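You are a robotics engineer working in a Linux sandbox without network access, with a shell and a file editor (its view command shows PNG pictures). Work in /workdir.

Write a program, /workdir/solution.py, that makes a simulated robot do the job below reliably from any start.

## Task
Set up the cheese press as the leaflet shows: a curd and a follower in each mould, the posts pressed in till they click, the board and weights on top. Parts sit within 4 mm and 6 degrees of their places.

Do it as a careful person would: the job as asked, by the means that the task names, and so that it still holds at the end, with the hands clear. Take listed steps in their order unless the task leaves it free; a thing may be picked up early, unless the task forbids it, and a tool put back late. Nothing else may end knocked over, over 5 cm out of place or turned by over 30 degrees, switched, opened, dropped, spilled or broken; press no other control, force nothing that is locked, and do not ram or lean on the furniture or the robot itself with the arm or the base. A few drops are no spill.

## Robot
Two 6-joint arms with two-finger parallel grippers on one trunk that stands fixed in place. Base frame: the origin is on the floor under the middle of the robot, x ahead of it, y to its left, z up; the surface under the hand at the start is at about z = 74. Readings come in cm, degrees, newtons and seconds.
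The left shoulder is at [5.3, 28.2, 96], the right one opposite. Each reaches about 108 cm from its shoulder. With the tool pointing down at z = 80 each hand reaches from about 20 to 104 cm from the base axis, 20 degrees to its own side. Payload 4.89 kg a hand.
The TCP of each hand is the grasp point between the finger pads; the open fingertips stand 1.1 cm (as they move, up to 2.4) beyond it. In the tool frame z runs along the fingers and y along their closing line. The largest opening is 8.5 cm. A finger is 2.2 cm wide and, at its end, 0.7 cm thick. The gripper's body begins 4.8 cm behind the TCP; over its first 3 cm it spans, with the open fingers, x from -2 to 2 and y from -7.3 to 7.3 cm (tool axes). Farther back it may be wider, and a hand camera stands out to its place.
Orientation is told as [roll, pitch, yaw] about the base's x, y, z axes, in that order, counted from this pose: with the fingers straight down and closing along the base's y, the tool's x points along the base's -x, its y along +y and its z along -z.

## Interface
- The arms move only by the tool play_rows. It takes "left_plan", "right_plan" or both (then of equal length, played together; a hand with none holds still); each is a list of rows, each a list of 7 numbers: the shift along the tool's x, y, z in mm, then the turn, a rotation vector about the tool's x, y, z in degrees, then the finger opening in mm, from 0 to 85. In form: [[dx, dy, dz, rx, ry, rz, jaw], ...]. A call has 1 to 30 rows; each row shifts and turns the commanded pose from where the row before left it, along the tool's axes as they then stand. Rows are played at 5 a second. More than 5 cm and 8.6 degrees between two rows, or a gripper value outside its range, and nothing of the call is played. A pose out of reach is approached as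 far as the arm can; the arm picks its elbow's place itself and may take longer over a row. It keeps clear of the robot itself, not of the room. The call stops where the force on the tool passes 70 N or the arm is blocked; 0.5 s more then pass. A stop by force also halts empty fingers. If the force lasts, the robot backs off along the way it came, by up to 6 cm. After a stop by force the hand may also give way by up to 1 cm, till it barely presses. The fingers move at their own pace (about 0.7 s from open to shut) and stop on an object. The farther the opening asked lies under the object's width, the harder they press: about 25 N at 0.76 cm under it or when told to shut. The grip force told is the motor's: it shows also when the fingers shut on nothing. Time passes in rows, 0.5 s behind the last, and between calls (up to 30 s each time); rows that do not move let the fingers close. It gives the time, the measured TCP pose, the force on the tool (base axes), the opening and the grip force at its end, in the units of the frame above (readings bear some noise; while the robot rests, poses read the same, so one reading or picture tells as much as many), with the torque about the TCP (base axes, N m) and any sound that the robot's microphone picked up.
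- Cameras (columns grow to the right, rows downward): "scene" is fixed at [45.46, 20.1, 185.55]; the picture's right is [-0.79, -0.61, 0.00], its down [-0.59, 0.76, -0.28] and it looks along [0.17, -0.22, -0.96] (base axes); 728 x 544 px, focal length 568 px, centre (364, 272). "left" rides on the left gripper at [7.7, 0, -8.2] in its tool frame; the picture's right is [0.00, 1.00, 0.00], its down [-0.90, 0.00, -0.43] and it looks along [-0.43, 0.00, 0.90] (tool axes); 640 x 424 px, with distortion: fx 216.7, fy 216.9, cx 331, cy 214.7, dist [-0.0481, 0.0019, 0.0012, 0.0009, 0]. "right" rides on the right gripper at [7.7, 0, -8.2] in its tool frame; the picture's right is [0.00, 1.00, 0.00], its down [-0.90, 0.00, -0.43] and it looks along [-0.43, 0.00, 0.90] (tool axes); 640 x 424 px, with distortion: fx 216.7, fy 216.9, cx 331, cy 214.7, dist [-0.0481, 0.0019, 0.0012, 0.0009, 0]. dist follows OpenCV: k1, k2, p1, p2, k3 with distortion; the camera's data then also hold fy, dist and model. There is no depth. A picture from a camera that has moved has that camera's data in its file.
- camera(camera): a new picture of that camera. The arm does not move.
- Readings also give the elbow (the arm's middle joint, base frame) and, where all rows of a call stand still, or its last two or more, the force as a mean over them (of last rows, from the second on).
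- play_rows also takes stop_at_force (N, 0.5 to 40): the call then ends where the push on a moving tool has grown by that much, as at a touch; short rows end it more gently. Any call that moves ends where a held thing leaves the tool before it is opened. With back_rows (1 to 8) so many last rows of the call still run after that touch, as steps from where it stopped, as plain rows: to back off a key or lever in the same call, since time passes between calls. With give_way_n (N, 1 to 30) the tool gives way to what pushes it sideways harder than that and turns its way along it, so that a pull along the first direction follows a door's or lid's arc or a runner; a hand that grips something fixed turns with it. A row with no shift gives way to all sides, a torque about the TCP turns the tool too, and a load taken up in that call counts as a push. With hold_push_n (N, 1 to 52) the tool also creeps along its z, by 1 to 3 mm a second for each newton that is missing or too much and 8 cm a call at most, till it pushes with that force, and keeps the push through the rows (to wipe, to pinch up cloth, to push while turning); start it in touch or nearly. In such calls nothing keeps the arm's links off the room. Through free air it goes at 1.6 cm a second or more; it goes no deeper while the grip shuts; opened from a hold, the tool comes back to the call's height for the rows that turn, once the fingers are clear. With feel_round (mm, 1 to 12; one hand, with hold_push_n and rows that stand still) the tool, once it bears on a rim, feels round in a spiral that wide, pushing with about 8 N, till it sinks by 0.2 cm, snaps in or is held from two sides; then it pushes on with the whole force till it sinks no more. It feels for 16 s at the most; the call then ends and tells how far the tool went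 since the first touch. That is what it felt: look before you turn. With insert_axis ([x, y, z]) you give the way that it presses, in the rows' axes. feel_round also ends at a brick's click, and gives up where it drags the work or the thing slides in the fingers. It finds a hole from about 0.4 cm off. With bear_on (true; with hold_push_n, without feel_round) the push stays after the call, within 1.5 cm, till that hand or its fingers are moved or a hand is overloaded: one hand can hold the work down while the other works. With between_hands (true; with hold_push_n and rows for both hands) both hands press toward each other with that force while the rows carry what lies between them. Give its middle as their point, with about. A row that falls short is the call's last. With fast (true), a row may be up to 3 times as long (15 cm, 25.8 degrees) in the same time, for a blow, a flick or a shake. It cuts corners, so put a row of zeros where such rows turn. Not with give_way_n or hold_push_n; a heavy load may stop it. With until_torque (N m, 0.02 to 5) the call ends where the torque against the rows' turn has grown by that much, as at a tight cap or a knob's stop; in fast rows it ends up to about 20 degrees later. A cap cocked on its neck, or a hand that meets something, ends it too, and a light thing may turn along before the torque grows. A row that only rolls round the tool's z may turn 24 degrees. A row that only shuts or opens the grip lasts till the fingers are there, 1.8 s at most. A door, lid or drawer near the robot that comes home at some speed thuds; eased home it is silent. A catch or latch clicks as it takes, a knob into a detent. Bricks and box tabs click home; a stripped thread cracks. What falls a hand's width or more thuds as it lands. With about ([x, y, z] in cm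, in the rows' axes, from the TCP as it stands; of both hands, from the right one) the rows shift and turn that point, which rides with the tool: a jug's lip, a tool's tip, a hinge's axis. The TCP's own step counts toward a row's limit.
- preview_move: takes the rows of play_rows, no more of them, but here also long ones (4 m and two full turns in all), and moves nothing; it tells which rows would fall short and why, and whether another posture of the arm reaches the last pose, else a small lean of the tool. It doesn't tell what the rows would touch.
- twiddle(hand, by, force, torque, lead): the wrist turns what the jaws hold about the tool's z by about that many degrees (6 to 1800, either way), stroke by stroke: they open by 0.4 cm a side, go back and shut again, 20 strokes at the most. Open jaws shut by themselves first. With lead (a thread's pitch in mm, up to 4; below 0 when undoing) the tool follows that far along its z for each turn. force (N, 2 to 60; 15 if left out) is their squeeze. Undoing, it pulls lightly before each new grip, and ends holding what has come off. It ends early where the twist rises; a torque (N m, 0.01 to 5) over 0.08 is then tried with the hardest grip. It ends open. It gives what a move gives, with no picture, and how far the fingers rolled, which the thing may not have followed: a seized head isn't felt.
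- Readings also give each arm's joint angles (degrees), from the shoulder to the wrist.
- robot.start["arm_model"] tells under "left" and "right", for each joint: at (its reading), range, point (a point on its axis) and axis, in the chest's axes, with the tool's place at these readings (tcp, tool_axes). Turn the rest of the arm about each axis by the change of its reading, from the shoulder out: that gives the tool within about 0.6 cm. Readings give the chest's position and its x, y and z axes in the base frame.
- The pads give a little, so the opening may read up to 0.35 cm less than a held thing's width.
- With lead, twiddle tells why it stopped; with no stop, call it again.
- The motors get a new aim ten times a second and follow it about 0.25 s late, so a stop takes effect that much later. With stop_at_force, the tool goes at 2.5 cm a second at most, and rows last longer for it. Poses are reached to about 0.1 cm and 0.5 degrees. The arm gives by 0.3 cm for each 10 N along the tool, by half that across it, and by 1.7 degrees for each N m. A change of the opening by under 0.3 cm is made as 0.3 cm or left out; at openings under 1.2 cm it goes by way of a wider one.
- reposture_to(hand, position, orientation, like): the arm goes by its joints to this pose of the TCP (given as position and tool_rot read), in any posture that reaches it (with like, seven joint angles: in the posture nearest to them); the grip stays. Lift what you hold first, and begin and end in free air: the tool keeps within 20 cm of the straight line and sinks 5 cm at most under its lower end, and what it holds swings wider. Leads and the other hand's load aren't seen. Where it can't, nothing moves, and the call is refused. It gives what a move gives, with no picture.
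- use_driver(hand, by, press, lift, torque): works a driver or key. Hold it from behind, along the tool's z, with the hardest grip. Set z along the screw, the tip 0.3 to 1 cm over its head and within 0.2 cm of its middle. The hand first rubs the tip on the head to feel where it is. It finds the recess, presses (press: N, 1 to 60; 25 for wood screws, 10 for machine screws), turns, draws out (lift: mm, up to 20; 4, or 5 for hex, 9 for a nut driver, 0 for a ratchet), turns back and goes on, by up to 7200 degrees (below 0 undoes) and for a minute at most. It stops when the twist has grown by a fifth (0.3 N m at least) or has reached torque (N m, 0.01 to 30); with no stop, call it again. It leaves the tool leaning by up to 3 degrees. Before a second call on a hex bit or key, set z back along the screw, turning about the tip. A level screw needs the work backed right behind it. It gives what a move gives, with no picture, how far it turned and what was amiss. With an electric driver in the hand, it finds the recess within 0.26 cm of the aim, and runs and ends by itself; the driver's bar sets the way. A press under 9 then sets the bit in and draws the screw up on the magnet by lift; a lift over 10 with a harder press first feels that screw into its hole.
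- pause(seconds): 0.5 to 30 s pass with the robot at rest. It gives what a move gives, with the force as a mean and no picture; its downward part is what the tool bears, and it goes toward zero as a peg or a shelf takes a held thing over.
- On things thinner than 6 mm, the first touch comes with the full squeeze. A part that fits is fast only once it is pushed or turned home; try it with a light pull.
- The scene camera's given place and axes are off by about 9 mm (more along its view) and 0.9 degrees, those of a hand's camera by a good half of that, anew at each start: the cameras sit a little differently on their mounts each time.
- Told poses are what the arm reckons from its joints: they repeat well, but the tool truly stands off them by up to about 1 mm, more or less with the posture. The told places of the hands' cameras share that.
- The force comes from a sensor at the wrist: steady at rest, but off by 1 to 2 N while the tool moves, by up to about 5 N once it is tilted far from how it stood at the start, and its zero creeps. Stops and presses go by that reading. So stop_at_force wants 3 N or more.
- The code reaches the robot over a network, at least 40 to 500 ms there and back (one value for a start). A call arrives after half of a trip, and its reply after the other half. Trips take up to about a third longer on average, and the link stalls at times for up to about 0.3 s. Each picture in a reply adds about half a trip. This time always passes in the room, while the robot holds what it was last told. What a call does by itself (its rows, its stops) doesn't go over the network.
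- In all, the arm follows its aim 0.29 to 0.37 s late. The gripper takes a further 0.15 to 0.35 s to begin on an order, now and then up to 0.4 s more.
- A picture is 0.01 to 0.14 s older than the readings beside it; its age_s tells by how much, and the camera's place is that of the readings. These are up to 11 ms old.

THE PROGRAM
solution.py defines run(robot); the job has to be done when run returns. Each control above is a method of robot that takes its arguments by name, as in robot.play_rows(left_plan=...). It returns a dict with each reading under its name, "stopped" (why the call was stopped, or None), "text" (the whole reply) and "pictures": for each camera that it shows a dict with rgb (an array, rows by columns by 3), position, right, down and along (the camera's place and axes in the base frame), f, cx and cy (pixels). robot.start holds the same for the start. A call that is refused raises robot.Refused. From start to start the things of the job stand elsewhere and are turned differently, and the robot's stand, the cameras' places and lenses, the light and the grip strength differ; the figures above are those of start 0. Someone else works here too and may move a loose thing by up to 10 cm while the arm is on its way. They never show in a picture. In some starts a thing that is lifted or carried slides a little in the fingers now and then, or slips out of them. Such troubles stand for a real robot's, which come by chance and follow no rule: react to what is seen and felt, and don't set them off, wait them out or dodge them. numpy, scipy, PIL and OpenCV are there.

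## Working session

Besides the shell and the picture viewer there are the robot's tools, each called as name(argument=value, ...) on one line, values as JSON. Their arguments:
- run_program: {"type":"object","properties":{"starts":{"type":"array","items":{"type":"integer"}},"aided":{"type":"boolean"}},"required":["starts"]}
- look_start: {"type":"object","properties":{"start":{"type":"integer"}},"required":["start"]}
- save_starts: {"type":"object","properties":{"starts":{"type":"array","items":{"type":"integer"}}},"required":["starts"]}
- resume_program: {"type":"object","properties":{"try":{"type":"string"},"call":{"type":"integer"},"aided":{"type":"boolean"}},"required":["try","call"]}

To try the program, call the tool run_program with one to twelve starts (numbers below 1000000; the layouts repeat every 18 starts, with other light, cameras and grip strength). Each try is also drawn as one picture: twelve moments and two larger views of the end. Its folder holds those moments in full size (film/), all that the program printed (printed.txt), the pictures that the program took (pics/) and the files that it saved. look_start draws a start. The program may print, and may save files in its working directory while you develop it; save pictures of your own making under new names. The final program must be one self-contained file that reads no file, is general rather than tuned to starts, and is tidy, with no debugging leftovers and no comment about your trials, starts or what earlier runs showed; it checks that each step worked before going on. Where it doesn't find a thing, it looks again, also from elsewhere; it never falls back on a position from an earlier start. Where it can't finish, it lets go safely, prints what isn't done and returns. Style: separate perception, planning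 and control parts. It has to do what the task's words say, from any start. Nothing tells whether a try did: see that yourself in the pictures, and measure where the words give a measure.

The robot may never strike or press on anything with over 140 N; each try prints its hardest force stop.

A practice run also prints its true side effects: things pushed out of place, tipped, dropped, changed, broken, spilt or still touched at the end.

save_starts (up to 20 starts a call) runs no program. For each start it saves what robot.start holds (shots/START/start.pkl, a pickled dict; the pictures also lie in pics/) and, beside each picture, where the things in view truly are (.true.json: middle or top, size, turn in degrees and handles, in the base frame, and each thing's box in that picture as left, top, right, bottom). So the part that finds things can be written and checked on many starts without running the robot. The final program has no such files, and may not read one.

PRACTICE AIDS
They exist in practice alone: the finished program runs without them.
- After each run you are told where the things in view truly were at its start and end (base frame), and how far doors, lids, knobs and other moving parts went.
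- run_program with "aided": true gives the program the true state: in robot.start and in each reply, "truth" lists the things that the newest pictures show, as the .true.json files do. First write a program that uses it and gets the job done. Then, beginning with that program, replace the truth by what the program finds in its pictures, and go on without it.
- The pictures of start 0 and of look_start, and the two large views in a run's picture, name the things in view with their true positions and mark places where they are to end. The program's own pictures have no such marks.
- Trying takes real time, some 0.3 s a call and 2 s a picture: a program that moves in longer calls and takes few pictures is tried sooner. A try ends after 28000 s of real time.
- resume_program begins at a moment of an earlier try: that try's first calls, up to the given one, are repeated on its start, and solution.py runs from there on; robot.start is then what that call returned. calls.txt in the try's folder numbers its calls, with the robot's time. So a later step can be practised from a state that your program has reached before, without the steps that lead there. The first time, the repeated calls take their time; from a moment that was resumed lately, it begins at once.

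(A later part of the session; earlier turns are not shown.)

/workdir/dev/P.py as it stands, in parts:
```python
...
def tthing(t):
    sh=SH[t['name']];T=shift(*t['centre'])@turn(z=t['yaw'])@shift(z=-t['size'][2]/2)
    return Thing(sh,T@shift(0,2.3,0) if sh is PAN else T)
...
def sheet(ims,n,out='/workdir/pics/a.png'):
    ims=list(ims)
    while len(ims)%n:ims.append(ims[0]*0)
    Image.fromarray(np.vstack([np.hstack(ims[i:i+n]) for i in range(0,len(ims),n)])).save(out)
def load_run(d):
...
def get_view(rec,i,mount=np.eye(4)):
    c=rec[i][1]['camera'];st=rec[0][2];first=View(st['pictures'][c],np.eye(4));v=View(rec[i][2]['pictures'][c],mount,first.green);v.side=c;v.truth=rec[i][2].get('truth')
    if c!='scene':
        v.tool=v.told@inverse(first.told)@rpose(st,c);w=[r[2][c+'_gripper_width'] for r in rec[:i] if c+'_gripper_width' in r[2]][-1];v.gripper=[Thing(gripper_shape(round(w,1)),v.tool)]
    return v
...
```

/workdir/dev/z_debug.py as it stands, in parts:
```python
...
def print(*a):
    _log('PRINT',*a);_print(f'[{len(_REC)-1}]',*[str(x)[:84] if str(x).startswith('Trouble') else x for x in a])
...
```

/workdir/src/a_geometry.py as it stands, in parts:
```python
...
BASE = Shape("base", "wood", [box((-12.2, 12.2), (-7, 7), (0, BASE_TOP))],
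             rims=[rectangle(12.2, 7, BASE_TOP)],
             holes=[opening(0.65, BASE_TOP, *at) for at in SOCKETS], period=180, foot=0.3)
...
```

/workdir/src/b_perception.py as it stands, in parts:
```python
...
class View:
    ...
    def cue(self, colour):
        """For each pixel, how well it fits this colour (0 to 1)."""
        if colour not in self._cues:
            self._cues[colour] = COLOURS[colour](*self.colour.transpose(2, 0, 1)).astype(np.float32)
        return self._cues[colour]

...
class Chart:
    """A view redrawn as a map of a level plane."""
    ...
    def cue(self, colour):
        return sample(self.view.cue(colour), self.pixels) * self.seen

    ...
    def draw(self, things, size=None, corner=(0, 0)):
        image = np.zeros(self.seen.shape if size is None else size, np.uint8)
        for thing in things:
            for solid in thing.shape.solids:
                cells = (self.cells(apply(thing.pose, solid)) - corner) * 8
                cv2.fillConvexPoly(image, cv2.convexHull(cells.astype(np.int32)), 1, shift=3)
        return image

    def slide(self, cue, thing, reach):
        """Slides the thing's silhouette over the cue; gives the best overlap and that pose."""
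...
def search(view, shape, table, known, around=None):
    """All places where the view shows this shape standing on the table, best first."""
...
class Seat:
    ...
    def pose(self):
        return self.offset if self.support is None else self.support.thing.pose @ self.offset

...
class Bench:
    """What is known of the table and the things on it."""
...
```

run_program(starts=[100,101,102,103,104,105,106,107,108,109,110,111], aided=true)

```text
start 100: the program ran to its end; ended at 729 s after 364 calls; force stops 0; side effects: none; picture: runs/022_start100/film.png
truly, at the start (base frame, cm): cheese press base middle [81.0, -0.4, 75.8], turned 90.0 degrees; drip pan middle [80.7, -27.2, 75.0], turned 169.0 degrees; cheese mould middle [57.4, -45.0, 77.3], turned -80.0 degrees; curd round middle [58.8, -1.6, 76.0], turned 64.0 degrees; follower middle [56.0, -34.0, 76.9], turned 85.0 degrees; cheese mould middle [81.0, -44.0, 77.3], turned 20.0 degrees; curd round middle [64.6, -26.1, 76.6], turned 155.0 degrees; follower middle [67.0, -44.2, 76.9], turned -97.0 degrees; pressing board middle [77.9, 32.2, 76.4], turned 97.0 degrees; iron weight middle [60.5, 42.2, 75.3], turned 159.0 degrees; iron weight middle [61.9, 7.6, 75.3], turned 171.0 degrees; iron weight middle [58.7, 29.0, 75.3], turned -163.0 degrees; press post middle [91.1, 36.8, 83.1], turned -91.0 degrees; press post middle [91.1, 31.8, 83.1], turned -91.0 degrees; press post middle [91.0, 26.8, 83.1], turned -91.0 degrees; press post middle [90.9, 21.8, 83.1], turned -91.0 degrees
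truly, at the end (base frame, cm): cheese press base middle [81.0, -0.4, 75.8], turned 90.0 degrees; drip pan middle [83.4, -0.4, 78.0], turned 90.0 degrees; cheese mould middle [81.2, -4.2, 80.7], turned -51.0 degrees; follower middle [81.2, -4.2, 84.7], turned 83.0 degrees; cheese mould middle [81.2, 3.4, 80.7], turned 53.0 degrees; follower middle [81.1, 3.4, 84.7], turned -96.0 degrees; pressing board middle [80.9, -0.4, 90.0], turned 90.0 degrees; iron weight middle [80.9, 5.7, 90.3], turned 66.0 degrees; iron weight middle [80.9, -0.4, 90.3], turned 172.0 degrees; iron weight middle [80.9, -6.5, 90.3], turned -116.0 degrees; press post middle [85.5, -10.2, 83.6], turned -74.0 degrees; press post middle [85.5, 9.4, 83.6], turned -31.0 degrees; press post middle [76.5, -10.2, 83.6], turned -74.0 degrees; press post middle [76.5, 9.4, 83.6], turned -105.0 degrees
[364] The cheese press is set up.
calls 365 pics 91 cpu 35 snaps 4

start 101: the program ran to its end; ended at 755 s after 400 calls; force stops 0; side effects: none; picture: runs/022_start101/film.png
truly, at the start (base frame, cm): cheese press base middle [76.4, -16.3, 75.8], turned 98.0 degrees; drip pan middle [88.0, -49.3, 75.0], turned 120.0 degrees; cheese mould middle [70.6, -34.5, 77.3], turned 98.0 degrees; curd round middle [60.9, -11.6, 76.0], turned -125.0 degrees; follower middle [54.9, -54.1, 76.9], turned -40.0 degrees; cheese mould middle [68.1, -48.1, 77.3], turned -86.0 degrees; curd round middle [59.4, -21.9, 76.0], turned 88.0 degrees; follower middle [73.4, -66.0, 76.9], turned 110.0 degrees; pressing board middle [70.0, 13.4, 76.4], turned -100.0 degrees; iron weight middle [54.7, 19.7, 75.3], turned -83.0 degrees; iron weight middle [67.1, 34.4, 75.3], turned 101.0 degrees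; iron weight middle [55.3, 1.0, 75.3], turned 27.0 degrees; press post middle [83.7, 22.3, 83.1], turned -91.0 degrees; press post middle [83.6, 17.3, 83.1], turned -91.0 degrees; press post middle [83.5, 12.3, 83.1], turned -91.0 degrees; press post middle [83.4, 7.3, 83.1], turned -91.0 degrees
truly, at the end (base frame, cm): cheese press base middle [76.4, -16.3, 75.8], turned 98.0 degrees; drip pan middle [78.7, -15.9, 78.0], turned 99.0 degrees; cheese mould middle [76.0, -12.6, 80.7], turned 152.0 degrees; pressing board middle [76.4, -16.3, 90.0], turned -82.0 degrees; iron weight middle [77.3, -22.3, 90.3], turned -32.0 degrees; iron weight middle [75.6, -10.3, 90.3], turned 14.0 degrees; iron weight middle [76.4, -16.3, 90.3], turned 35.0 degrees; press post middle [79.4, -5.9, 83.6], turned -79.0 degrees; press post middle [70.5, -7.3, 83.6], turned -97.0 degrees; press post middle [73.4, -26.7, 83.6], turned -125.0 degrees; press post middle [82.3, -25.3, 83.6], turned -127.0 degrees
[355] Trouble: the weight is not where it was seen.
[400] The cheese press is set up.
calls 401 pics 107 cpu 41 snaps 4

start 102: the program ran to its end; ended at 796 s after 402 calls; force stops 0; side effects: none; picture: runs/022_start102/film.png
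truly, at the start (base frame, cm): cheese press base middle [75.2, 5.1, 75.8], turned -11.0 degrees; drip pan middle [84.4, -33.3, 75.0], turned 111.0 degrees; cheese mould middle [54.2, 7.0, 77.3], turned 140.0 degrees; curd round middle [75.6, -12.3, 76.0], turned 138.0 degrees; follower middle [65.7, -30.4, 76.9], turned 132.0 degrees; cheese mould middle [67.0, -47.0, 77.3], turned -150.0 degrees; curd round middle [54.2, -30.9, 76.0], turned 177.0 degrees; follower middle [56.4, -44.6, 76.9], turned 80.0 degrees; pressing board middle [68.0, 31.0, 76.4], turned -90.0 degrees; iron weight middle [54.6, 33.9, 75.3], turned 158.0 degrees; iron weight middle [57.2, 25.0, 75.3], turned 0.0 degrees; iron weight middle [77.3, 49.4, 75.3], turned 166.0 degrees; press post middle [86.3, 36.4, 83.1], turned -99.0 degrees; press post middle [85.6, 31.4, 83.1], turned -99.0 degrees; press post middle [84.8, 26.5, 83.1], turned -99.0 degrees; press post middle [84.1, 21.5, 83.1], turned -99.0 degrees
truly, at the end (base frame, cm): cheese press base middle [75.2, 5.1, 75.8], turned -11.0 degrees; drip pan middle [74.8, 2.9, 78.0], turned -11.0 degrees; cheese mould middle [79.0, 4.4, 80.7], turned 148.0 degrees; follower middle [78.9, 4.4, 84.7], turned 136.0 degrees; cheese mould middle [71.4, 5.9, 80.7], turned -134.0 degrees; follower middle [71.4, 5.9, 84.7], turned 85.0 degrees; pressing board middle [75.1, 5.0, 90.0], turned -11.0 degrees; iron weight middle [69.1, 6.2, 90.3], turned 148.0 degrees; iron weight middle [75.1, 5.0, 90.3], turned 3.0 degrees; iron weight middle [81.0, 4.0, 90.3], turned 155.0 degrees; press post middle [85.6, 7.8, 83.6], turned -175.0 degrees; press post middle [84.0, -1.1, 83.6], turned -71.0 degrees; press post middle [64.7, 2.5, 83.6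], turned -98.0 degrees; press post middle [66.4, 11.4, 83.6], turned -40.0 degrees
[13] Trouble: the views of the base do not agree.
[26] Trouble: the views of the base do not agree.
[39] Trouble: the views of the base do not agree.
[402] The cheese press is set up.
calls 403 pics 110 cpu 48 snaps 4

start 103: the program ran to its end; ended at 739 s after 366 calls; force stops 0; side effects: none; picture: runs/022_start103/film.png
truly, at the start (base frame, cm): cheese press base middle [73.9, -5.1, 75.8], turned -93.0 degrees; drip pan middle [83.2, -41.3, 75.0], turned 29.0 degrees; cheese mould middle [57.0, 5.7, 77.3], turned -174.0 degrees; curd round middle [51.3, -17.7, 76.6], turned -51.0 degrees; follower middle [58.0, -42.3, 76.9], turned 113.0 degrees; cheese mould middle [78.0, -24.7, 77.3], turned 123.0 degrees; curd round middle [66.6, -37.0, 76.0], turned -161.0 degrees; follower middle [64.5, -57.0, 76.9], turned 143.0 degrees; pressing board middle [68.5, 22.0, 76.4], turned -90.0 degrees; iron weight middle [91.5, 33.3, 75.3], turned -113.0 degrees; iron weight middle [61.6, -8.3, 75.3], turned 178.0 degrees; iron weight middle [55.5, 31.3, 75.3], turned 146.0 degrees; press post middle [82.9, 27.2, 83.1], turned -102.0 degrees; press post middle [81.9, 22.3, 83.1], turned -102.0 degrees; press post middle [80.9, 17.4, 83.1], turned -102.0 degrees; press post middle [79.9, 12.5, 83.1], turned -102.0 degrees
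truly, at the end (base frame, cm): cheese press base middle [73.9, -5.1, 75.8], turned -93.0 degrees; drip pan middle [71.7, -5.0, 78.0], turned -93.0 degrees; cheese mould middle [73.8, -9.0, 80.7], turned 178.0 degrees; follower middle [73.9, -8.9, 84.7], turned 127.0 degrees; cheese mould middle [74.1, -1.3, 80.7], turned 163.0 degrees; follower middle [74.1, -1.3, 84.7], turned 155.0 degrees; pressing board middle [73.8, -5.1, 90.0], turned -93.0 degrees; iron weight middle [74.1, 0.9, 90.3], turned 153.0 degrees; iron weight middle [73.6, -11.2, 90.3], turned -112.0 degrees; iron weight middle [73.8, -5.2, 90.3], turned 143.0 degrees; press post middle [78.9, 4.4, 83.6], turned 177.0 degrees; press post middle [70.0, 4.9, 83.6], turned -107.0 degrees; press post middle [68.8, -14.7, 83.6], turned -48.0 degrees; press post middle [77.8, -15.2, 83.6], turned -123.0 degrees
[366] The cheese press is set up.
calls 367 pics 91 cpu 34 snaps 4

start 104: the program ran to its end; ended at 1155 s after 538 calls; force stops 0; side effects: none; picture: runs/022_start104/film.png
truly, at the start (base frame, cm): cheese press base middle [90.9, -11.4, 75.8], turned -83.0 degrees; drip pan middle [103.2, -49.1, 75.0], turned 80.0 degrees; cheese mould middle [76.7, -8.0, 77.3], turned 107.0 degrees; curd round middle [79.4, -44.0, 76.0], turned -103.0 degrees; follower middle [91.5, -31.1, 76.9], turned 56.0 degrees; cheese mould middle [67.2, -50.2, 77.3], turned -103.0 degrees; curd round middle [68.6, -30.1, 76.8], turned 96.0 degrees; follower middle [89.8, -56.2, 76.9], turned 86.0 degrees; pressing board middle [78.2, 17.2, 76.4], turned -95.0 degrees; iron weight middle [65.4, 6.9, 75.3], turned 71.0 degrees; iron weight middle [64.0, -2.0, 75.3], turned -23.0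 degrees; iron weight middle [66.6, -13.7, 75.3], turned -35.0 degrees; press post middle [90.5, 26.1, 83.1], turned -86.0 degrees; press post middle [90.9, 21.1, 83.1], turned -86.0 degrees; press post middle [91.2, 16.1, 83.1], turned -86.0 degrees; press post middle [91.6, 11.1, 83.1], turned -86.0 degrees
truly, at the end (base frame, cm): cheese press base middle [90.9, -11.4, 75.8], turned -83.0 degrees; drip pan middle [88.7, -11.6, 78.0], turned -83.0 degrees; cheese mould middle [91.4, -15.2, 80.7], turned 101.0 degrees; follower middle [91.4, -15.2, 84.7], turned 61.0 degrees; cheese mould middle [90.4, -7.6, 80.7], turned -36.0 degrees; follower middle [90.4, -7.6, 84.7], turned 90.0 degrees; pressing board middle [91.0, -11.4, 90.0], turned -83.0 degrees; iron weight middle [91.0, -11.4, 90.3], turned 96.0 degrees; iron weight middle [90.3, -5.4, 90.3], turned -3.0 degrees; iron weight middle [91.7, -17.5, 90.3], turned -16.0 degrees; press post middle [87.6, -21.7, 83.6], turned -89.0 degrees; press post middle [85.3, -2.2, 83.6], turned -97.0 degrees; press post middle [94.2, -1.2, 83.6], turned -114.0 degrees; press post middle [96.6, -20.6, 83.6], turned -95.0 degrees
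[373] Trouble: the post does not go into its place.
[538] The cheese press is set up.
calls 539 pics 120 cpu 50 snaps 4

start 105: the program ran to its end; ended at 965 s after 486 calls; force stops 0; side effects: none; picture: runs/022_start105/film.png
truly, at the start (base frame, cm): cheese press base middle [83.6, 4.1, 75.8], turned 3.0 degrees; drip pan middle [84.8, -26.6, 75.0], turned 177.0 degrees; cheese mould middle [67.5, -42.2, 77.3], turned 10.0 degrees; curd round middle [67.1, -9.9, 76.8], turned -140.0 degrees; follower middle [83.5, -39.2, 76.9], turned -120.0 degrees; cheese mould middle [98.7, -11.1, 77.3], turned -35.0 degrees; curd round middle [67.1, -33.5, 76.0], turned -67.0 degrees; follower middle [83.0, -8.9, 76.9], turned -142.0 degrees; pressing board middle [78.2, 27.7, 76.4], turned -94.0 degrees; iron weight middle [63.7, -0.5, 75.3], turned -134.0 degrees; iron weight middle [95.8, 46.5, 75.3], turned 8.0 degrees; iron weight middle [59.4, 9.0, 75.3], turned 142.0 degrees; press post middle [93.3, 31.4, 83.1], turned -95.0 degrees; press post middle [92.8, 26.4, 83.1], turned -95.0 degrees; press post middle [92.4, 21.4, 83.1], turned -95.0 degrees; press post middle [91.9, 16.4, 83.1], turned -95.0 degrees
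truly, at the end (base frame, cm): cheese press base middle [83.6, 4.1, 75.8], turned 3.0 degrees; drip pan middle [83.8, 1.8, 78.0], turned 4.0 degrees; cheese mould middle [87.4, 4.3, 80.7], turned 21.0 degrees; follower middle [87.5, 4.3, 84.7], turned -120.0 degrees; cheese mould middle [79.8, 3.9, 80.7], turned -31.0 degrees; follower middle [79.8, 3.9, 84.7], turned -157.0 degrees; pressing board middle [83.6, 4.1, 90.0], turned -177.0 degrees; iron weight middle [83.6, 4.1, 90.3], turned -132.0 degrees; iron weight middle [89.6, 4.4, 90.3], turned -3.0 degrees; iron weight middle [77.5, 3.8, 90.3], turned 161.0 degrees; press post middle [93.1, 9.2, 83.6], turned -84.0 degrees; press post middle [74.1, -1.0, 83.6], turned -73.0 degrees; press post middle [73.5, 8.0, 83.6], turned -101.0 degrees; press post middle [93.6, 0.2, 83.6], turned -116.0 degrees
[35] Trouble: a drip pan has left its place.
[80] Trouble: the drip pan does not sit right.
[486] The cheese press is set up.
calls 487 pics 128 cpu 48 snaps 4

start 106: the program ran to its end; ended at 661 s after 363 calls; force stops 0; side effects: none; picture: runs/022_start106/film.png
truly, at the start (base frame, cm): cheese press base middle [75.0, 4.4, 75.8], turned -92.0 degrees; drip pan middle [86.0, -19.7, 75.0], turned 0.0 degrees; cheese mould middle [63.6, -39.8, 77.3], turned 13.0 degrees; curd round middle [60.2, 7.3, 76.0], turned -169.0 degrees; follower middle [75.6, -46.3, 76.9], turned 83.0 degrees; cheese mould middle [62.2, -30.6, 77.3], turned -79.0 degrees; curd round middle [81.3, -32.1, 76.0], turned 69.0 degrees; follower middle [72.4, -14.2, 76.9], turned -30.0 degrees; pressing board middle [74.0, 31.9, 76.4], turned -92.0 degrees; iron weight middle [63.9, 50.8, 75.3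], turned -83.0 degrees; iron weight middle [60.6, 39.2, 75.3], turned -27.0 degrees; iron weight middle [60.2, 18.4, 75.3], turned 58.0 degrees; press post middle [87.4, 35.8, 83.1], turned -91.0 degrees; press post middle [87.3, 30.8, 83.1], turned -91.0 degrees; press post middle [87.2, 25.8, 83.1], turned -91.0 degrees; press post middle [87.1, 20.8, 83.1], turned -91.0 degrees
truly, at the end (base frame, cm): cheese press base middle [75.0, 4.4, 75.8], turned -92.0 degrees; drip pan middle [72.6, 4.5, 78.0], turned -91.0 degrees; cheese mould middle [75.1, 8.2, 80.7], turned 56.0 degrees; follower middle [74.9, 0.8, 84.7], turned 85.0 degrees; cheese mould middle [74.8, 0.8, 80.7], turned -65.0 degrees; follower middle [75.2, 8.3, 84.7], turned -14.0 degrees; pressing board middle [75.0, 4.5, 90.0], turned -91.0 degrees; iron weight middle [74.8, -1.6, 90.3], turned -85.0 degrees; iron weight middle [75.1, 10.6, 90.3], turned -90.0 degrees; iron weight middle [74.9, 4.5, 90.3], turned 42.0 degrees; press post middle [79.2, -5.5, 83.6], turned -76.0 degrees; press post middle [70.2, -5.3, 83.6], turned -91.0 degrees; press post middle [70.7, 14.3, 83.6], turned -153.0 degrees; press post middle [79.7, 14.1, 83.6], turned -46.0 degrees
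[363] The cheese press is set up.
calls 364 pics 92 cpu 34 snaps 4

start 107: the program ran to its end; ended at 906 s after 475 calls; force stops 0; side effects: none; picture: runs/022_start107/film.png
truly, at the start (base frame, cm): cheese press base middle [71.2, -10.2, 75.8], turned -85.0 degrees; drip pan middle [77.6, -49.0, 75.0], turned 128.0 degrees; cheese mould middle [63.1, -30.1, 77.3], turned -102.0 degrees; curd round middle [51.2, -4.8, 76.0], turned -81.0 degrees; follower middle [51.4, -46.5, 76.9], turned -42.0 degrees; cheese mould middle [60.5, -44.6, 77.3], turned -85.0 degrees; curd round middle [48.3, -36.2, 76.8], turned 5.0 degrees; follower middle [57.2, -57.4, 76.9], turned 103.0 degrees; pressing board middle [63.5, 17.0, 76.4], turned -90.0 degrees; iron weight middle [70.8, 35.2, 75.3], turned 119.0 degrees; iron weight middle [51.0, 20.7, 75.3], turned 99.0 degrees; iron weight middle [54.0, -15.7, 75.3], turned 139.0 degrees; press post middle [75.8, 26.3, 83.1], turned -89.0 degrees; press post middle [75.9, 21.3, 83.1], turned -89.0 degrees; press post middle [76.0, 16.3, 83.1], turned -89.0 degrees; press post middle [76.1, 11.3, 83.1], turned -89.0 degrees
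truly, at the end (base frame, cm): cheese press base middle [71.3, -10.2, 75.8], turned -85.0 degrees; drip pan middle [69.1, -10.5, 78.0], turned -85.0 degrees; cheese mould middle [71.6, -14.0, 80.7], turned -96.0 degrees; follower middle [71.6, -14.0, 84.7], turned -32.0 degrees; cheese mould middle [71.0, -6.5, 80.7], turned -147.0 degrees; follower middle [70.9, -6.4, 84.7], turned 124.0 degrees; pressing board middle [71.3, -10.2, 90.0], turned -85.0 degrees; iron weight middle [71.8, -16.2, 90.3], turned 110.0 degrees; iron weight middle [71.2, -10.1, 90.3], turned 69.0 degrees; iron weight middle [70.7, -4.1, 90.3], turned 97.0 degrees; press post middle [67.6, -20.4, 83.6], turned -87.0 degrees; press post middle [66.0, -0.8, 83.6], turned -102.0 degrees; press post middle [74.9, -0.1, 83.6], turned -40.0 degrees; press post middle [76.6, -19.6, 83.6], turned -129.0 degrees
[79] Trouble: a move was stopped in row 6 (right hand): the held thing left the tool; the
[344] Trouble: the board has shifted in the fingers.
[370] Trouble: the board is not where it was seen.
[475] The cheese press is set up.
calls 476 pics 133 cpu 57 snaps 4

start 108: the program ran to its end; ended at 1049 s after 453 calls; force stops 0; side effects: none; picture: runs/022_start108/film.png
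truly, at the start (base frame, cm): cheese press base middle [76.8, -8.4, 75.8], turned -90.0 degrees; drip pan middle [83.3, -34.2, 75.0], turned -90.0 degrees; cheese mould middle [70.2, -31.7, 77.3], turned -96.0 degrees; curd round middle [51.5, -20.4, 76.5], turned 83.0 degrees; follower middle [69.6, -49.2, 76.9], turned 67.0 degrees; cheese mould middle [61.0, -10.1, 77.3], turned 119.0 degrees; curd round middle [55.9, -30.5, 76.8], turned 94.0 degrees; follower middle [58.1, -48.7, 76.9], turned -172.0 degrees; pressing board middle [67.8, 20.9, 76.4], turned -92.0 degrees; iron weight middle [56.4, 19.5, 75.3], turned 91.0 degrees; iron weight middle [93.4, 31.3, 75.3], turned -106.0 degrees; iron weight middle [59.3, 0.8, 75.3], turned -82.0 degrees; press post middle [84.5, 26.0, 83.1], turned -105.0 degrees; press post middle [83.2, 21.1, 83.1], turned -105.0 degrees; press post middle [82.0, 16.3, 83.1], turned -105.0 degrees; press post middle [80.7, 11.5, 83.1], turned -105.0 degrees
truly, at the end (base frame, cm): cheese press base middle [76.7, -8.3, 75.8], turned -89.0 degrees; drip pan middle [78.9, -3.6, 78.6], turned 93.0 degrees; cheese mould middle [70.2, -31.7, 77.3], turned -96.0 degrees; curd round middle [51.5, -20.4, 76.5], turned 83.0 degrees; follower middle [69.6, -49.2, 76.9], turned 67.0 degrees; cheese mould middle [61.0, -10.1, 77.3], turned 119.0 degrees; curd round middle [55.9, -30.5, 76.8], turned 94.0 degrees; follower middle [58.1, -48.7, 76.9], turned -172.0 degrees; pressing board middle [67.8, 20.9, 76.4], turned -92.0 degrees; iron weight middle [56.4, 19.5, 75.3], turned 91.0 degrees; iron weight middle [93.4, 31.3, 75.3], turned -106.0 degrees; iron weight middle [59.3, 0.8, 75.3], turned -82.0 degrees; press post middle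 [84.5, 26.0, 83.1], turned -105.0 degrees; press post middle [83.2, 21.1, 83.1], turned -105.0 degrees; press post middle [82.0, 16.3, 83.1], turned -105.0 degrees; press post middle [80.7, 11.5, 83.1], turned -105.0 degrees
[32] Trouble: the drip pan is not where it was seen.
[82] Trouble: the drip pan does not sit right.
[133] Trouble: the press is not where it was.
[182] Trouble: the press is not where it was.
[237] Trouble: the press is not where it was.
[286] Trouble: the press is not where it was.
[335] Trouble: the press is not where it was.
[396] Trouble: the press is not where it was.
[451] Trouble: the press is not where it was.
[451] Stopped: a step failed too often.
[453] Not done: drip pan, mould, mould, curd, curd, follower, follower, post, post, post, post, board, weight, weight, weight.
calls 454 pics 165 cpu 1464 snaps 0

start 109: the program ran to its end; ended at 888 s after 405 calls; force stops 0; side effects: none; picture: runs/022_start109/film.png
truly, at the start (base frame, cm): cheese press base middle [73.4, -2.4, 75.8], turned 84.0 degrees; drip pan middle [93.8, -23.3, 75.0], turned -174.0 degrees; cheese mould middle [53.8, -3.0, 77.3], turned -128.0 degrees; curd round middle [53.3, -11.8, 76.8], turned 84.0 degrees; follower middle [56.1, -33.6, 76.9], turned -43.0 degrees; cheese mould middle [70.1, -25.7, 77.3], turned -69.0 degrees; curd round middle [59.1, -46.3, 76.0], turned 154.0 degrees; follower middle [77.4, -37.0, 76.9], turned -143.0 degrees; pressing board middle [71.2, 34.1, 76.4], turned -94.0 degrees; iron weight middle [55.8, 47.5, 75.3], turned 37.0 degrees; iron weight middle [53.1, 30.2, 75.3], turned 40.0 degrees; iron weight middle [58.1, 11.4, 75.3], turned -79.0 degrees; press post middle [83.6, 44.0, 83.1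], turned -88.0 degrees; press post middle [83.8, 39.0, 83.1], turned -88.0 degrees; press post middle [83.9, 34.0, 83.1], turned -88.0 degrees; press post middle [84.1, 29.0, 83.1], turned -88.0 degrees
truly, at the end (base frame, cm): cheese press base middle [73.4, -2.4, 75.8], turned 84.0 degrees; drip pan middle [75.7, -2.6, 78.0], turned 84.0 degrees; cheese mould middle [73.7, 1.4, 80.7], turned -119.0 degrees; cheese mould middle [73.0, -6.2, 80.7], turned -14.0 degrees; follower middle [73.1, -6.2, 84.7], turned -126.0 degrees; pressing board middle [73.3, -2.4, 90.0], turned -96.0 degrees; iron weight middle [73.9, 3.6, 90.3], turned -59.0 degrees; iron weight middle [72.7, -8.5, 90.3], turned 79.0 degrees; iron weight middle [73.3, -2.4, 90.3], turned -99.0 degrees; press post middle [68.0, -11.7, 83.6], turned -99.0 degrees; press post middle [69.9, 7.8, 83.6], turned -171.0 degrees; press post middle [78.8, 6.9, 83.6], turned -41.0 degrees; press post middle [77.0, -12.6, 83.6], turned -98.0 degrees
[143] Trouble: the follower is not where it was seen.
[405] The cheese press is set up.
calls 406 pics 108 cpu 42 snaps 4

start 110: the program ran to its end; ended at 344 s after 119 calls; force stops 0; side effects: none; picture: runs/022_start110/film.png
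truly, at the start (base frame, cm): cheese press base middle [66.5, -10.0, 75.8], turned -87.0 degrees; drip pan middle [70.5, -35.7, 75.0], turned 112.0 degrees; cheese mould middle [56.7, -33.0, 77.3], turned -84.0 degrees; curd round middle [46.4, -9.3, 76.0], turned -121.0 degrees; follower middle [52.2, -43.2, 76.9], turned 178.0 degrees; cheese mould middle [57.5, -53.0, 77.3], turned -123.0 degrees; curd round middle [49.3, -17.5, 76.0], turned 125.0 degrees; follower middle [75.1, -54.6, 76.9], turned 37.0 degrees; pressing board middle [56.5, 20.3, 76.4], turned -93.0 degrees; iron weight middle [43.7, 25.6, 75.3], turned 152.0 degrees; iron weight middle [39.3, 4.2, 75.3], turned -93.0 degrees; iron weight middle [44.0, 16.5, 75.3], turned -73.0 degrees; press post middle [72.7, 23.1, 83.1], turned -101.0 degrees; press post middle [71.8, 18.1, 83.1], turned -101.0 degrees; press post middle [70.8, 13.2, 83.1], turned -101.0 degrees; press post middle [69.9, 8.3, 83.1], turned -101.0 degrees
truly, at the end (base frame, cm): cheese press base middle [66.5, -10.0, 75.8], turned -87.0 degrees; drip pan middle [70.5, -35.7, 75.0], turned 112.0 degrees; cheese mould middle [56.7, -33.0, 77.3], turned -84.0 degrees; curd round middle [46.4, -9.3, 76.0], turned -121.0 degrees; follower middle [52.2, -43.2, 76.9], turned 178.0 degrees; cheese mould middle [57.5, -53.0, 77.3], turned -123.0 degrees; curd round middle [49.3, -17.5, 76.0], turned 125.0 degrees; follower middle [75.1, -54.6, 76.9], turned 37.0 degrees; pressing board middle [56.5, 20.3, 76.4], turned -93.0 degrees; iron weight middle [43.7, 25.6, 75.3], turned 152.0 degrees; iron weight middle [39.3, 4.2, 75.3], turned -93.0 degrees; iron weight middle [44.0, 16.5, 75.3], turned -73.0 degrees; press post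 middle [72.7, 23.1, 83.1], turned -101.0 degrees; press post middle [71.8, 18.1, 83.1], turned -101.0 degrees; press post middle [70.8, 13.2, 83.1], turned -101.0 degrees; press post middle [69.9, 8.3, 83.1], turned -101.0 degrees
[13] Trouble: the views of the base do not agree.
[26] Trouble: the views of the base do not agree.
[39] Trouble: the views of the base do not agree.
[52] Trouble: the views of the base do not agree.
[65] Trouble: the views of the base do not agree.
[78] Trouble: the views of the base do not agree.
[91] Trouble: the views of the base do not agree.
[104] Trouble: the views of the base do not agree.
[117] Trouble: the views of the base do not agree.
[117] Stopped: a step failed too often.
[119] Not done: any part of the press.
calls 120 pics 54 cpu 44 snaps 0

start 111: the program ran to its end; ended at 1032 s after 547 calls; force stops 0; side effects: none; picture: runs/022_start111/film.png
truly, at the start (base frame, cm): cheese press base middle [69.1, -4.5, 75.8], turned -90.0 degrees; drip pan middle [81.7, -42.0, 75.0], turned 85.0 degrees; cheese mould middle [78.2, -25.1, 77.3], turned -92.0 degrees; curd round middle [67.9, -52.8, 76.0], turned 148.0 degrees; follower middle [55.1, -52.1, 76.9], turned -111.0 degrees; cheese mould middle [67.5, -23.9, 77.3], turned -51.0 degrees; curd round middle [48.7, -33.7, 76.4], turned -41.0 degrees; follower middle [49.6, -41.8, 76.9], turned 105.0 degrees; pressing board middle [63.5, 22.0, 76.4], turned -90.0 degrees; iron weight middle [52.1, 4.7, 75.3], turned 120.0 degrees; iron weight middle [54.8, 39.0, 75.3], turned 78.0 degrees; iron weight middle [49.4, -7.8, 75.3], turned 59.0 degrees; press post middle [75.2, 28.8, 83.1], turned -75.0 degrees; press post middle [76.4, 24.0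, 83.1], turned -75.0 degrees; press post middle [77.7, 19.2, 83.1], turned -75.0 degrees; press post middle [79.0, 14.3, 83.1], turned -75.0 degrees
truly, at the end (base frame, cm): cheese press base middle [69.1, -4.5, 75.8], turned -90.0 degrees; drip pan middle [66.9, -4.6, 78.0], turned -90.0 degrees; cheese mould middle [69.2, -0.7, 80.7], turned -47.0 degrees; follower middle [69.2, -0.8, 84.7], turned -117.0 degrees; cheese mould middle [69.2, -8.5, 80.7], turned -51.0 degrees; follower middle [69.3, -8.5, 84.7], turned 104.0 degrees; pressing board middle [69.1, -4.6, 90.0], turned -90.0 degrees; iron weight middle [69.2, -4.6, 90.3], turned 114.0 degrees; iron weight middle [69.1, -10.7, 90.3], turned -23.0 degrees; iron weight middle [69.1, 1.4, 90.3], turned 114.0 degrees; press post middle [73.6, -14.3, 83.6], turned -76.0 degrees; press post middle [64.6, 5.2, 83.6], turned -30.0 degrees; press post middle [64.6, -14.4, 83.6], turned -79.0 degrees; press post middle [73.6, 5.3, 83.6], turned -45.0 degrees
[176] Trouble: a move was stopped in row 8 (right hand): the held thing left the tool; the
[307] Trouble: a move was stopped in row 14 (left hand): the held thing left the tool; the
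[414] Trouble: the board has shifted in the fingers.
[445] Trouble: a move was stopped in row 5 (left hand): the held thing left the tool; the 
[547] The cheese press is set up.
calls 548 pics 153 cpu 79 snaps 4
```

```bash
cd /workdir; for r in 022_start110 022_start102 022_start108; do echo $r; W=330 ./lg $r 0 54 "look_at\|park\|rise" | grep "calibrate" | head -9 | sed 's/ < calibrate//; s/ at \[[^]]*\] h[-0-9.]* t[0-9.]*//g; s/ tilt 0//g'; done; python - <<'E'
exec(open('dev/P.py').read())
ims=[]
for run in('022_start110','022_start102','022_start108'):
    rec=load_run(run);c=[i for i,r in enumerate(rec) if r[0]=='camera']
    ims+=[cv2.resize(get_view(rec,i).rgb.astype('u1'),(560,380)) for i in (c[0],c[1],c[3])]
sheet(ims,3)
E
```

```text
022_start110
[13] search base: 
[13] fit_mount [-0.15 0.41 -1.47] [-0.21 0.44 -0.34] agree [0.48 0.43 0.47 0.6 0.48] base m0.00 ERR [-0.22 3.9 0.] dyaw -179.6 | board m0.00 ERR [-0.18 2.67 -0.] dyaw 0.9
[26] search base: 
[26] fit_mount [-0.14 0.38 -1.48] [-0.32 0.26 -0.11] agree [0.49 0.42 0.4 0.6 0.49] base m0.00 ERR [-0.18 3.64 0.] dyaw -179.9 | board m0.00 ERR [-0. 2.73 -0.] dyaw 0.6
[39] search base: 
[39] fit_mount [-0.13 0.43 -1.46] [-0.18 0.36 -0.33] agree [0.47 0.42 0.46 0.61 0.5] base m0.00 ERR [-0.22 3.79 0.] dyaw -179.6 | board m0.00 ERR [-0.11 2.61 -0.] dyaw 0.7
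[52] search base: base m0.22 ERR [-0.57 3.32 0.] dyaw -179.9
[52] fit_mount [-0.07 0.37 -1.49] [-0.35 0.14 -0.32] agree [0.57 0.38 0.5 0.7 0.54] base m0.00 ERR [-0.22 4.19 0.] dyaw -179.7 | board m0.00 ERR [0.1 3.95 -0.] dyaw 0.6
022_start102
[13] search base: 
[13] fit_mount [0.02 0.05 -1.37] [0.1 -0.08 0.04] agree [0.49 0.32 0.58 0.43 0.47] base m0.00 ERR [-2.96 0.49 -0.] dyaw -179.7 | board m0.00 ERR [-4.15 0.07 -0.] dyaw -0.8
[26] search base: base m0.26 ERR [-2.7 0.11 -0.] dyaw -179.6
[26] fit_mount [0.08 0.03 -1.37] [0.05 -0.17 -0.1] agree [0.45 0.3 0.59 0.42 0.41] base m0.00 ERR [-2.98 0.51 0.] dyaw -179.6 | board m0.00 ERR [-3.56 0.08 -0.] dyaw 4.2
[39] search base: base m0.27 ERR [-2.74 0.12 -0.] dyaw -179.5
[39] fit_mount [0.06 0. -1.4] [-0.04 -0.17 0.03] agree [0.45 0.28 0.6 0.43 0.41] base m0.00 ERR [-2.97 0.5 0.] dyaw -179.8 | board m0.00 ERR [-3.81 0.53 -0.] dyaw 0.8
[52] search base: 
[52] fit_mount [0.05 0.05 -1.39] [0.09 -0.21 0.16] agree [0.98 1. 1. 1. 0.99] base m0.00 ERR [-0.03 -0.06 0.] dyaw -179.9 | board m0.00 ERR [0.03 -0.06 -0.] dyaw -0.2
[54] fit_mount [0.17 0.12 0.94] [-0.17 -0.37 0.55] agree [0.94] base m0.00 ERR [-0.03 -0.05 0.] dyaw -179.9 | board m0.00 ERR [0.03 -0.06 -0.] dyaw -0.2
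022_start108
[13] search base: base m0.74 ERR [0.35 0.18 -0.] dyaw -179.8
[13] fit_mount [-0.33 0.06 -0.39] [0.3 -0.03 0.22] agree [1. 1. 1. 1. 1.] base m0.00 ERR [0.02 0. -0.] dyaw -180.0 | board m0.00 ERR [0.04 -0. 0.] dyaw -0.2
[15] fit_mount [0.34 -0.18 0.76] [0.13 0.07 -0.76] agree [0.99] base m0.00 ERR [0.02 0. 0.] dyaw -180.0 | board m0.00 ERR [0.04 -0. -0.] dyaw -0.2
[26] search base: base m0.25 ERR [-2.97 23.54 -0.] dyaw -93.3 | base m0.24 ERR [-0.04 4.07 -0.] dyaw 179.4
[26] fit_mount [0.06 0.02 0.79] [-0.19 0.29 -0.71] agree [0.72 0.61 0.59 0.6 0.67] base m0.00 ERR [0.05 4.62 0.] dyaw -180.0 | board m0.00 ERR [0.07 0.1 0.] dyaw -0.2
[28] fit_mount [-0.79 -0.2 0.51] [0.11 -1.66 -0.6] agree [0.72] base m0.00 ERR [0.05 4.62 0.] dyaw 180.0 | board m0.00 ERR [0.06 0.1 -0.] dyaw -0.2
```

View /workdir/pics/a.png

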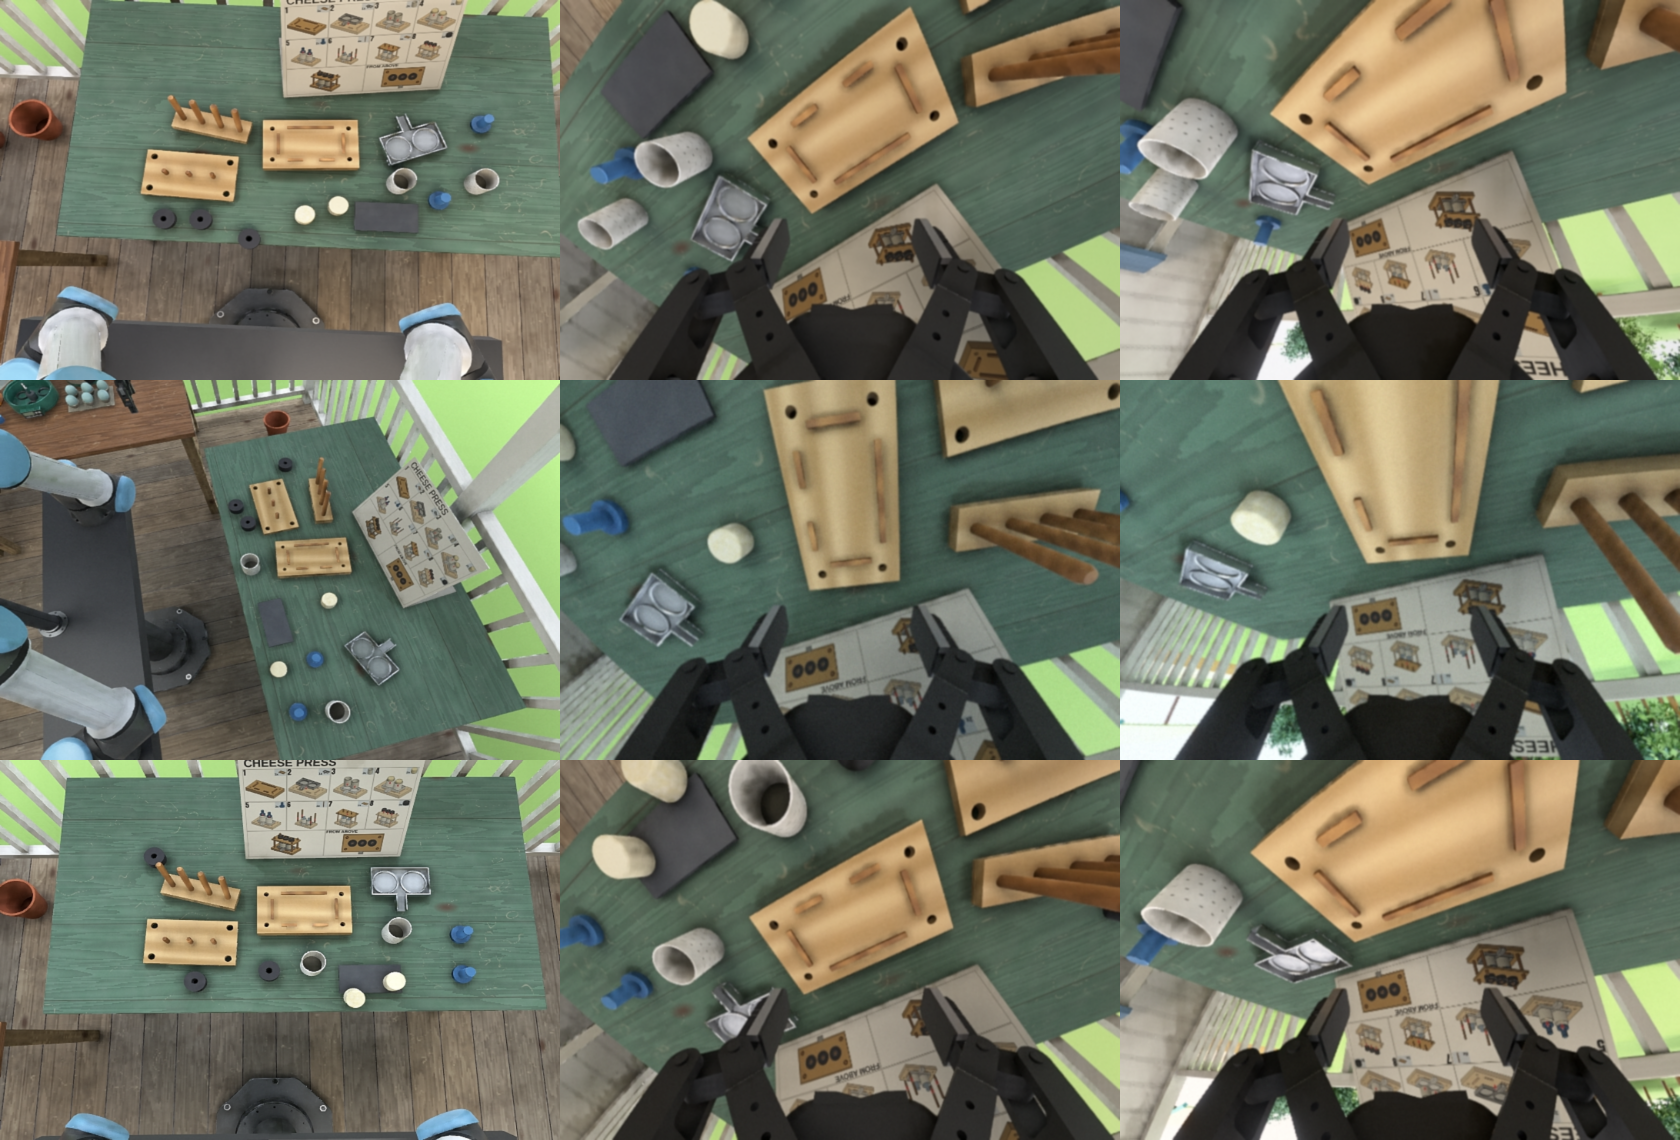

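```bash
cd /workdir; python - <<'E'
exec(open('dev/P.py').read())
ims=[]
for run,k in(('022_start110',1),('022_start102',1),('022_start108',8)):
    rec=load_run(run);c=[i for i,r in enumerate(rec) if r[0]=='camera']
    b=Bench(get_view(rec,c[0]));v=get_view(rec,c[k]);a=b.base.thing.middle;T=[tthing(t) for t in v.truth if t['name']=='cheese press base'][0]
    print(v.side,a-T.middle,[(t.middle-T.middle,round(t.match,2)) for t in search(v,BASE,b.table,[],around=a)])
    ch=Chart(v,a[:2]-30,a[:2]+30,75.5);cue=ch.cue('wood');print(ch.slide(cue,T,8)[0],ch.slide(cue,T,8)[1][:3,3]-T.pose[:3,3])
    ims.append(cv2.resize((np.dstack([cue,cue,ch.draw([T])])*255).astype('u1'),None,fx=2.5,fy=2.5))
sheet([i[:500,:500] for i in ims],3)
E
```

```text
left [-0.72  0.25 -0.  ] [(array([-0.59,  2.99,  0.  ]), np.float64(0.19))]
0.8931317329406738 [ 0.3 -0.6  0. ]
left [0.89 0.38 0.  ] [(array([-2.62,  0.27, -0.  ]), np.float64(0.15)), (array([ 3.86, 20.93, -0.  ]), np.float64(0.06))]
0.8977455496788025 [ 0.9 -0.3  0. ]
right [-0.46  0.29  0.  ] [(array([-0.14,  0.04,  0.  ]), np.float64(0.33)), (array([-2.97, 23.5 , -0.  ]), np.float64(0.25))]
0.8303393721580505 [-0.3  0.   0. ]
```

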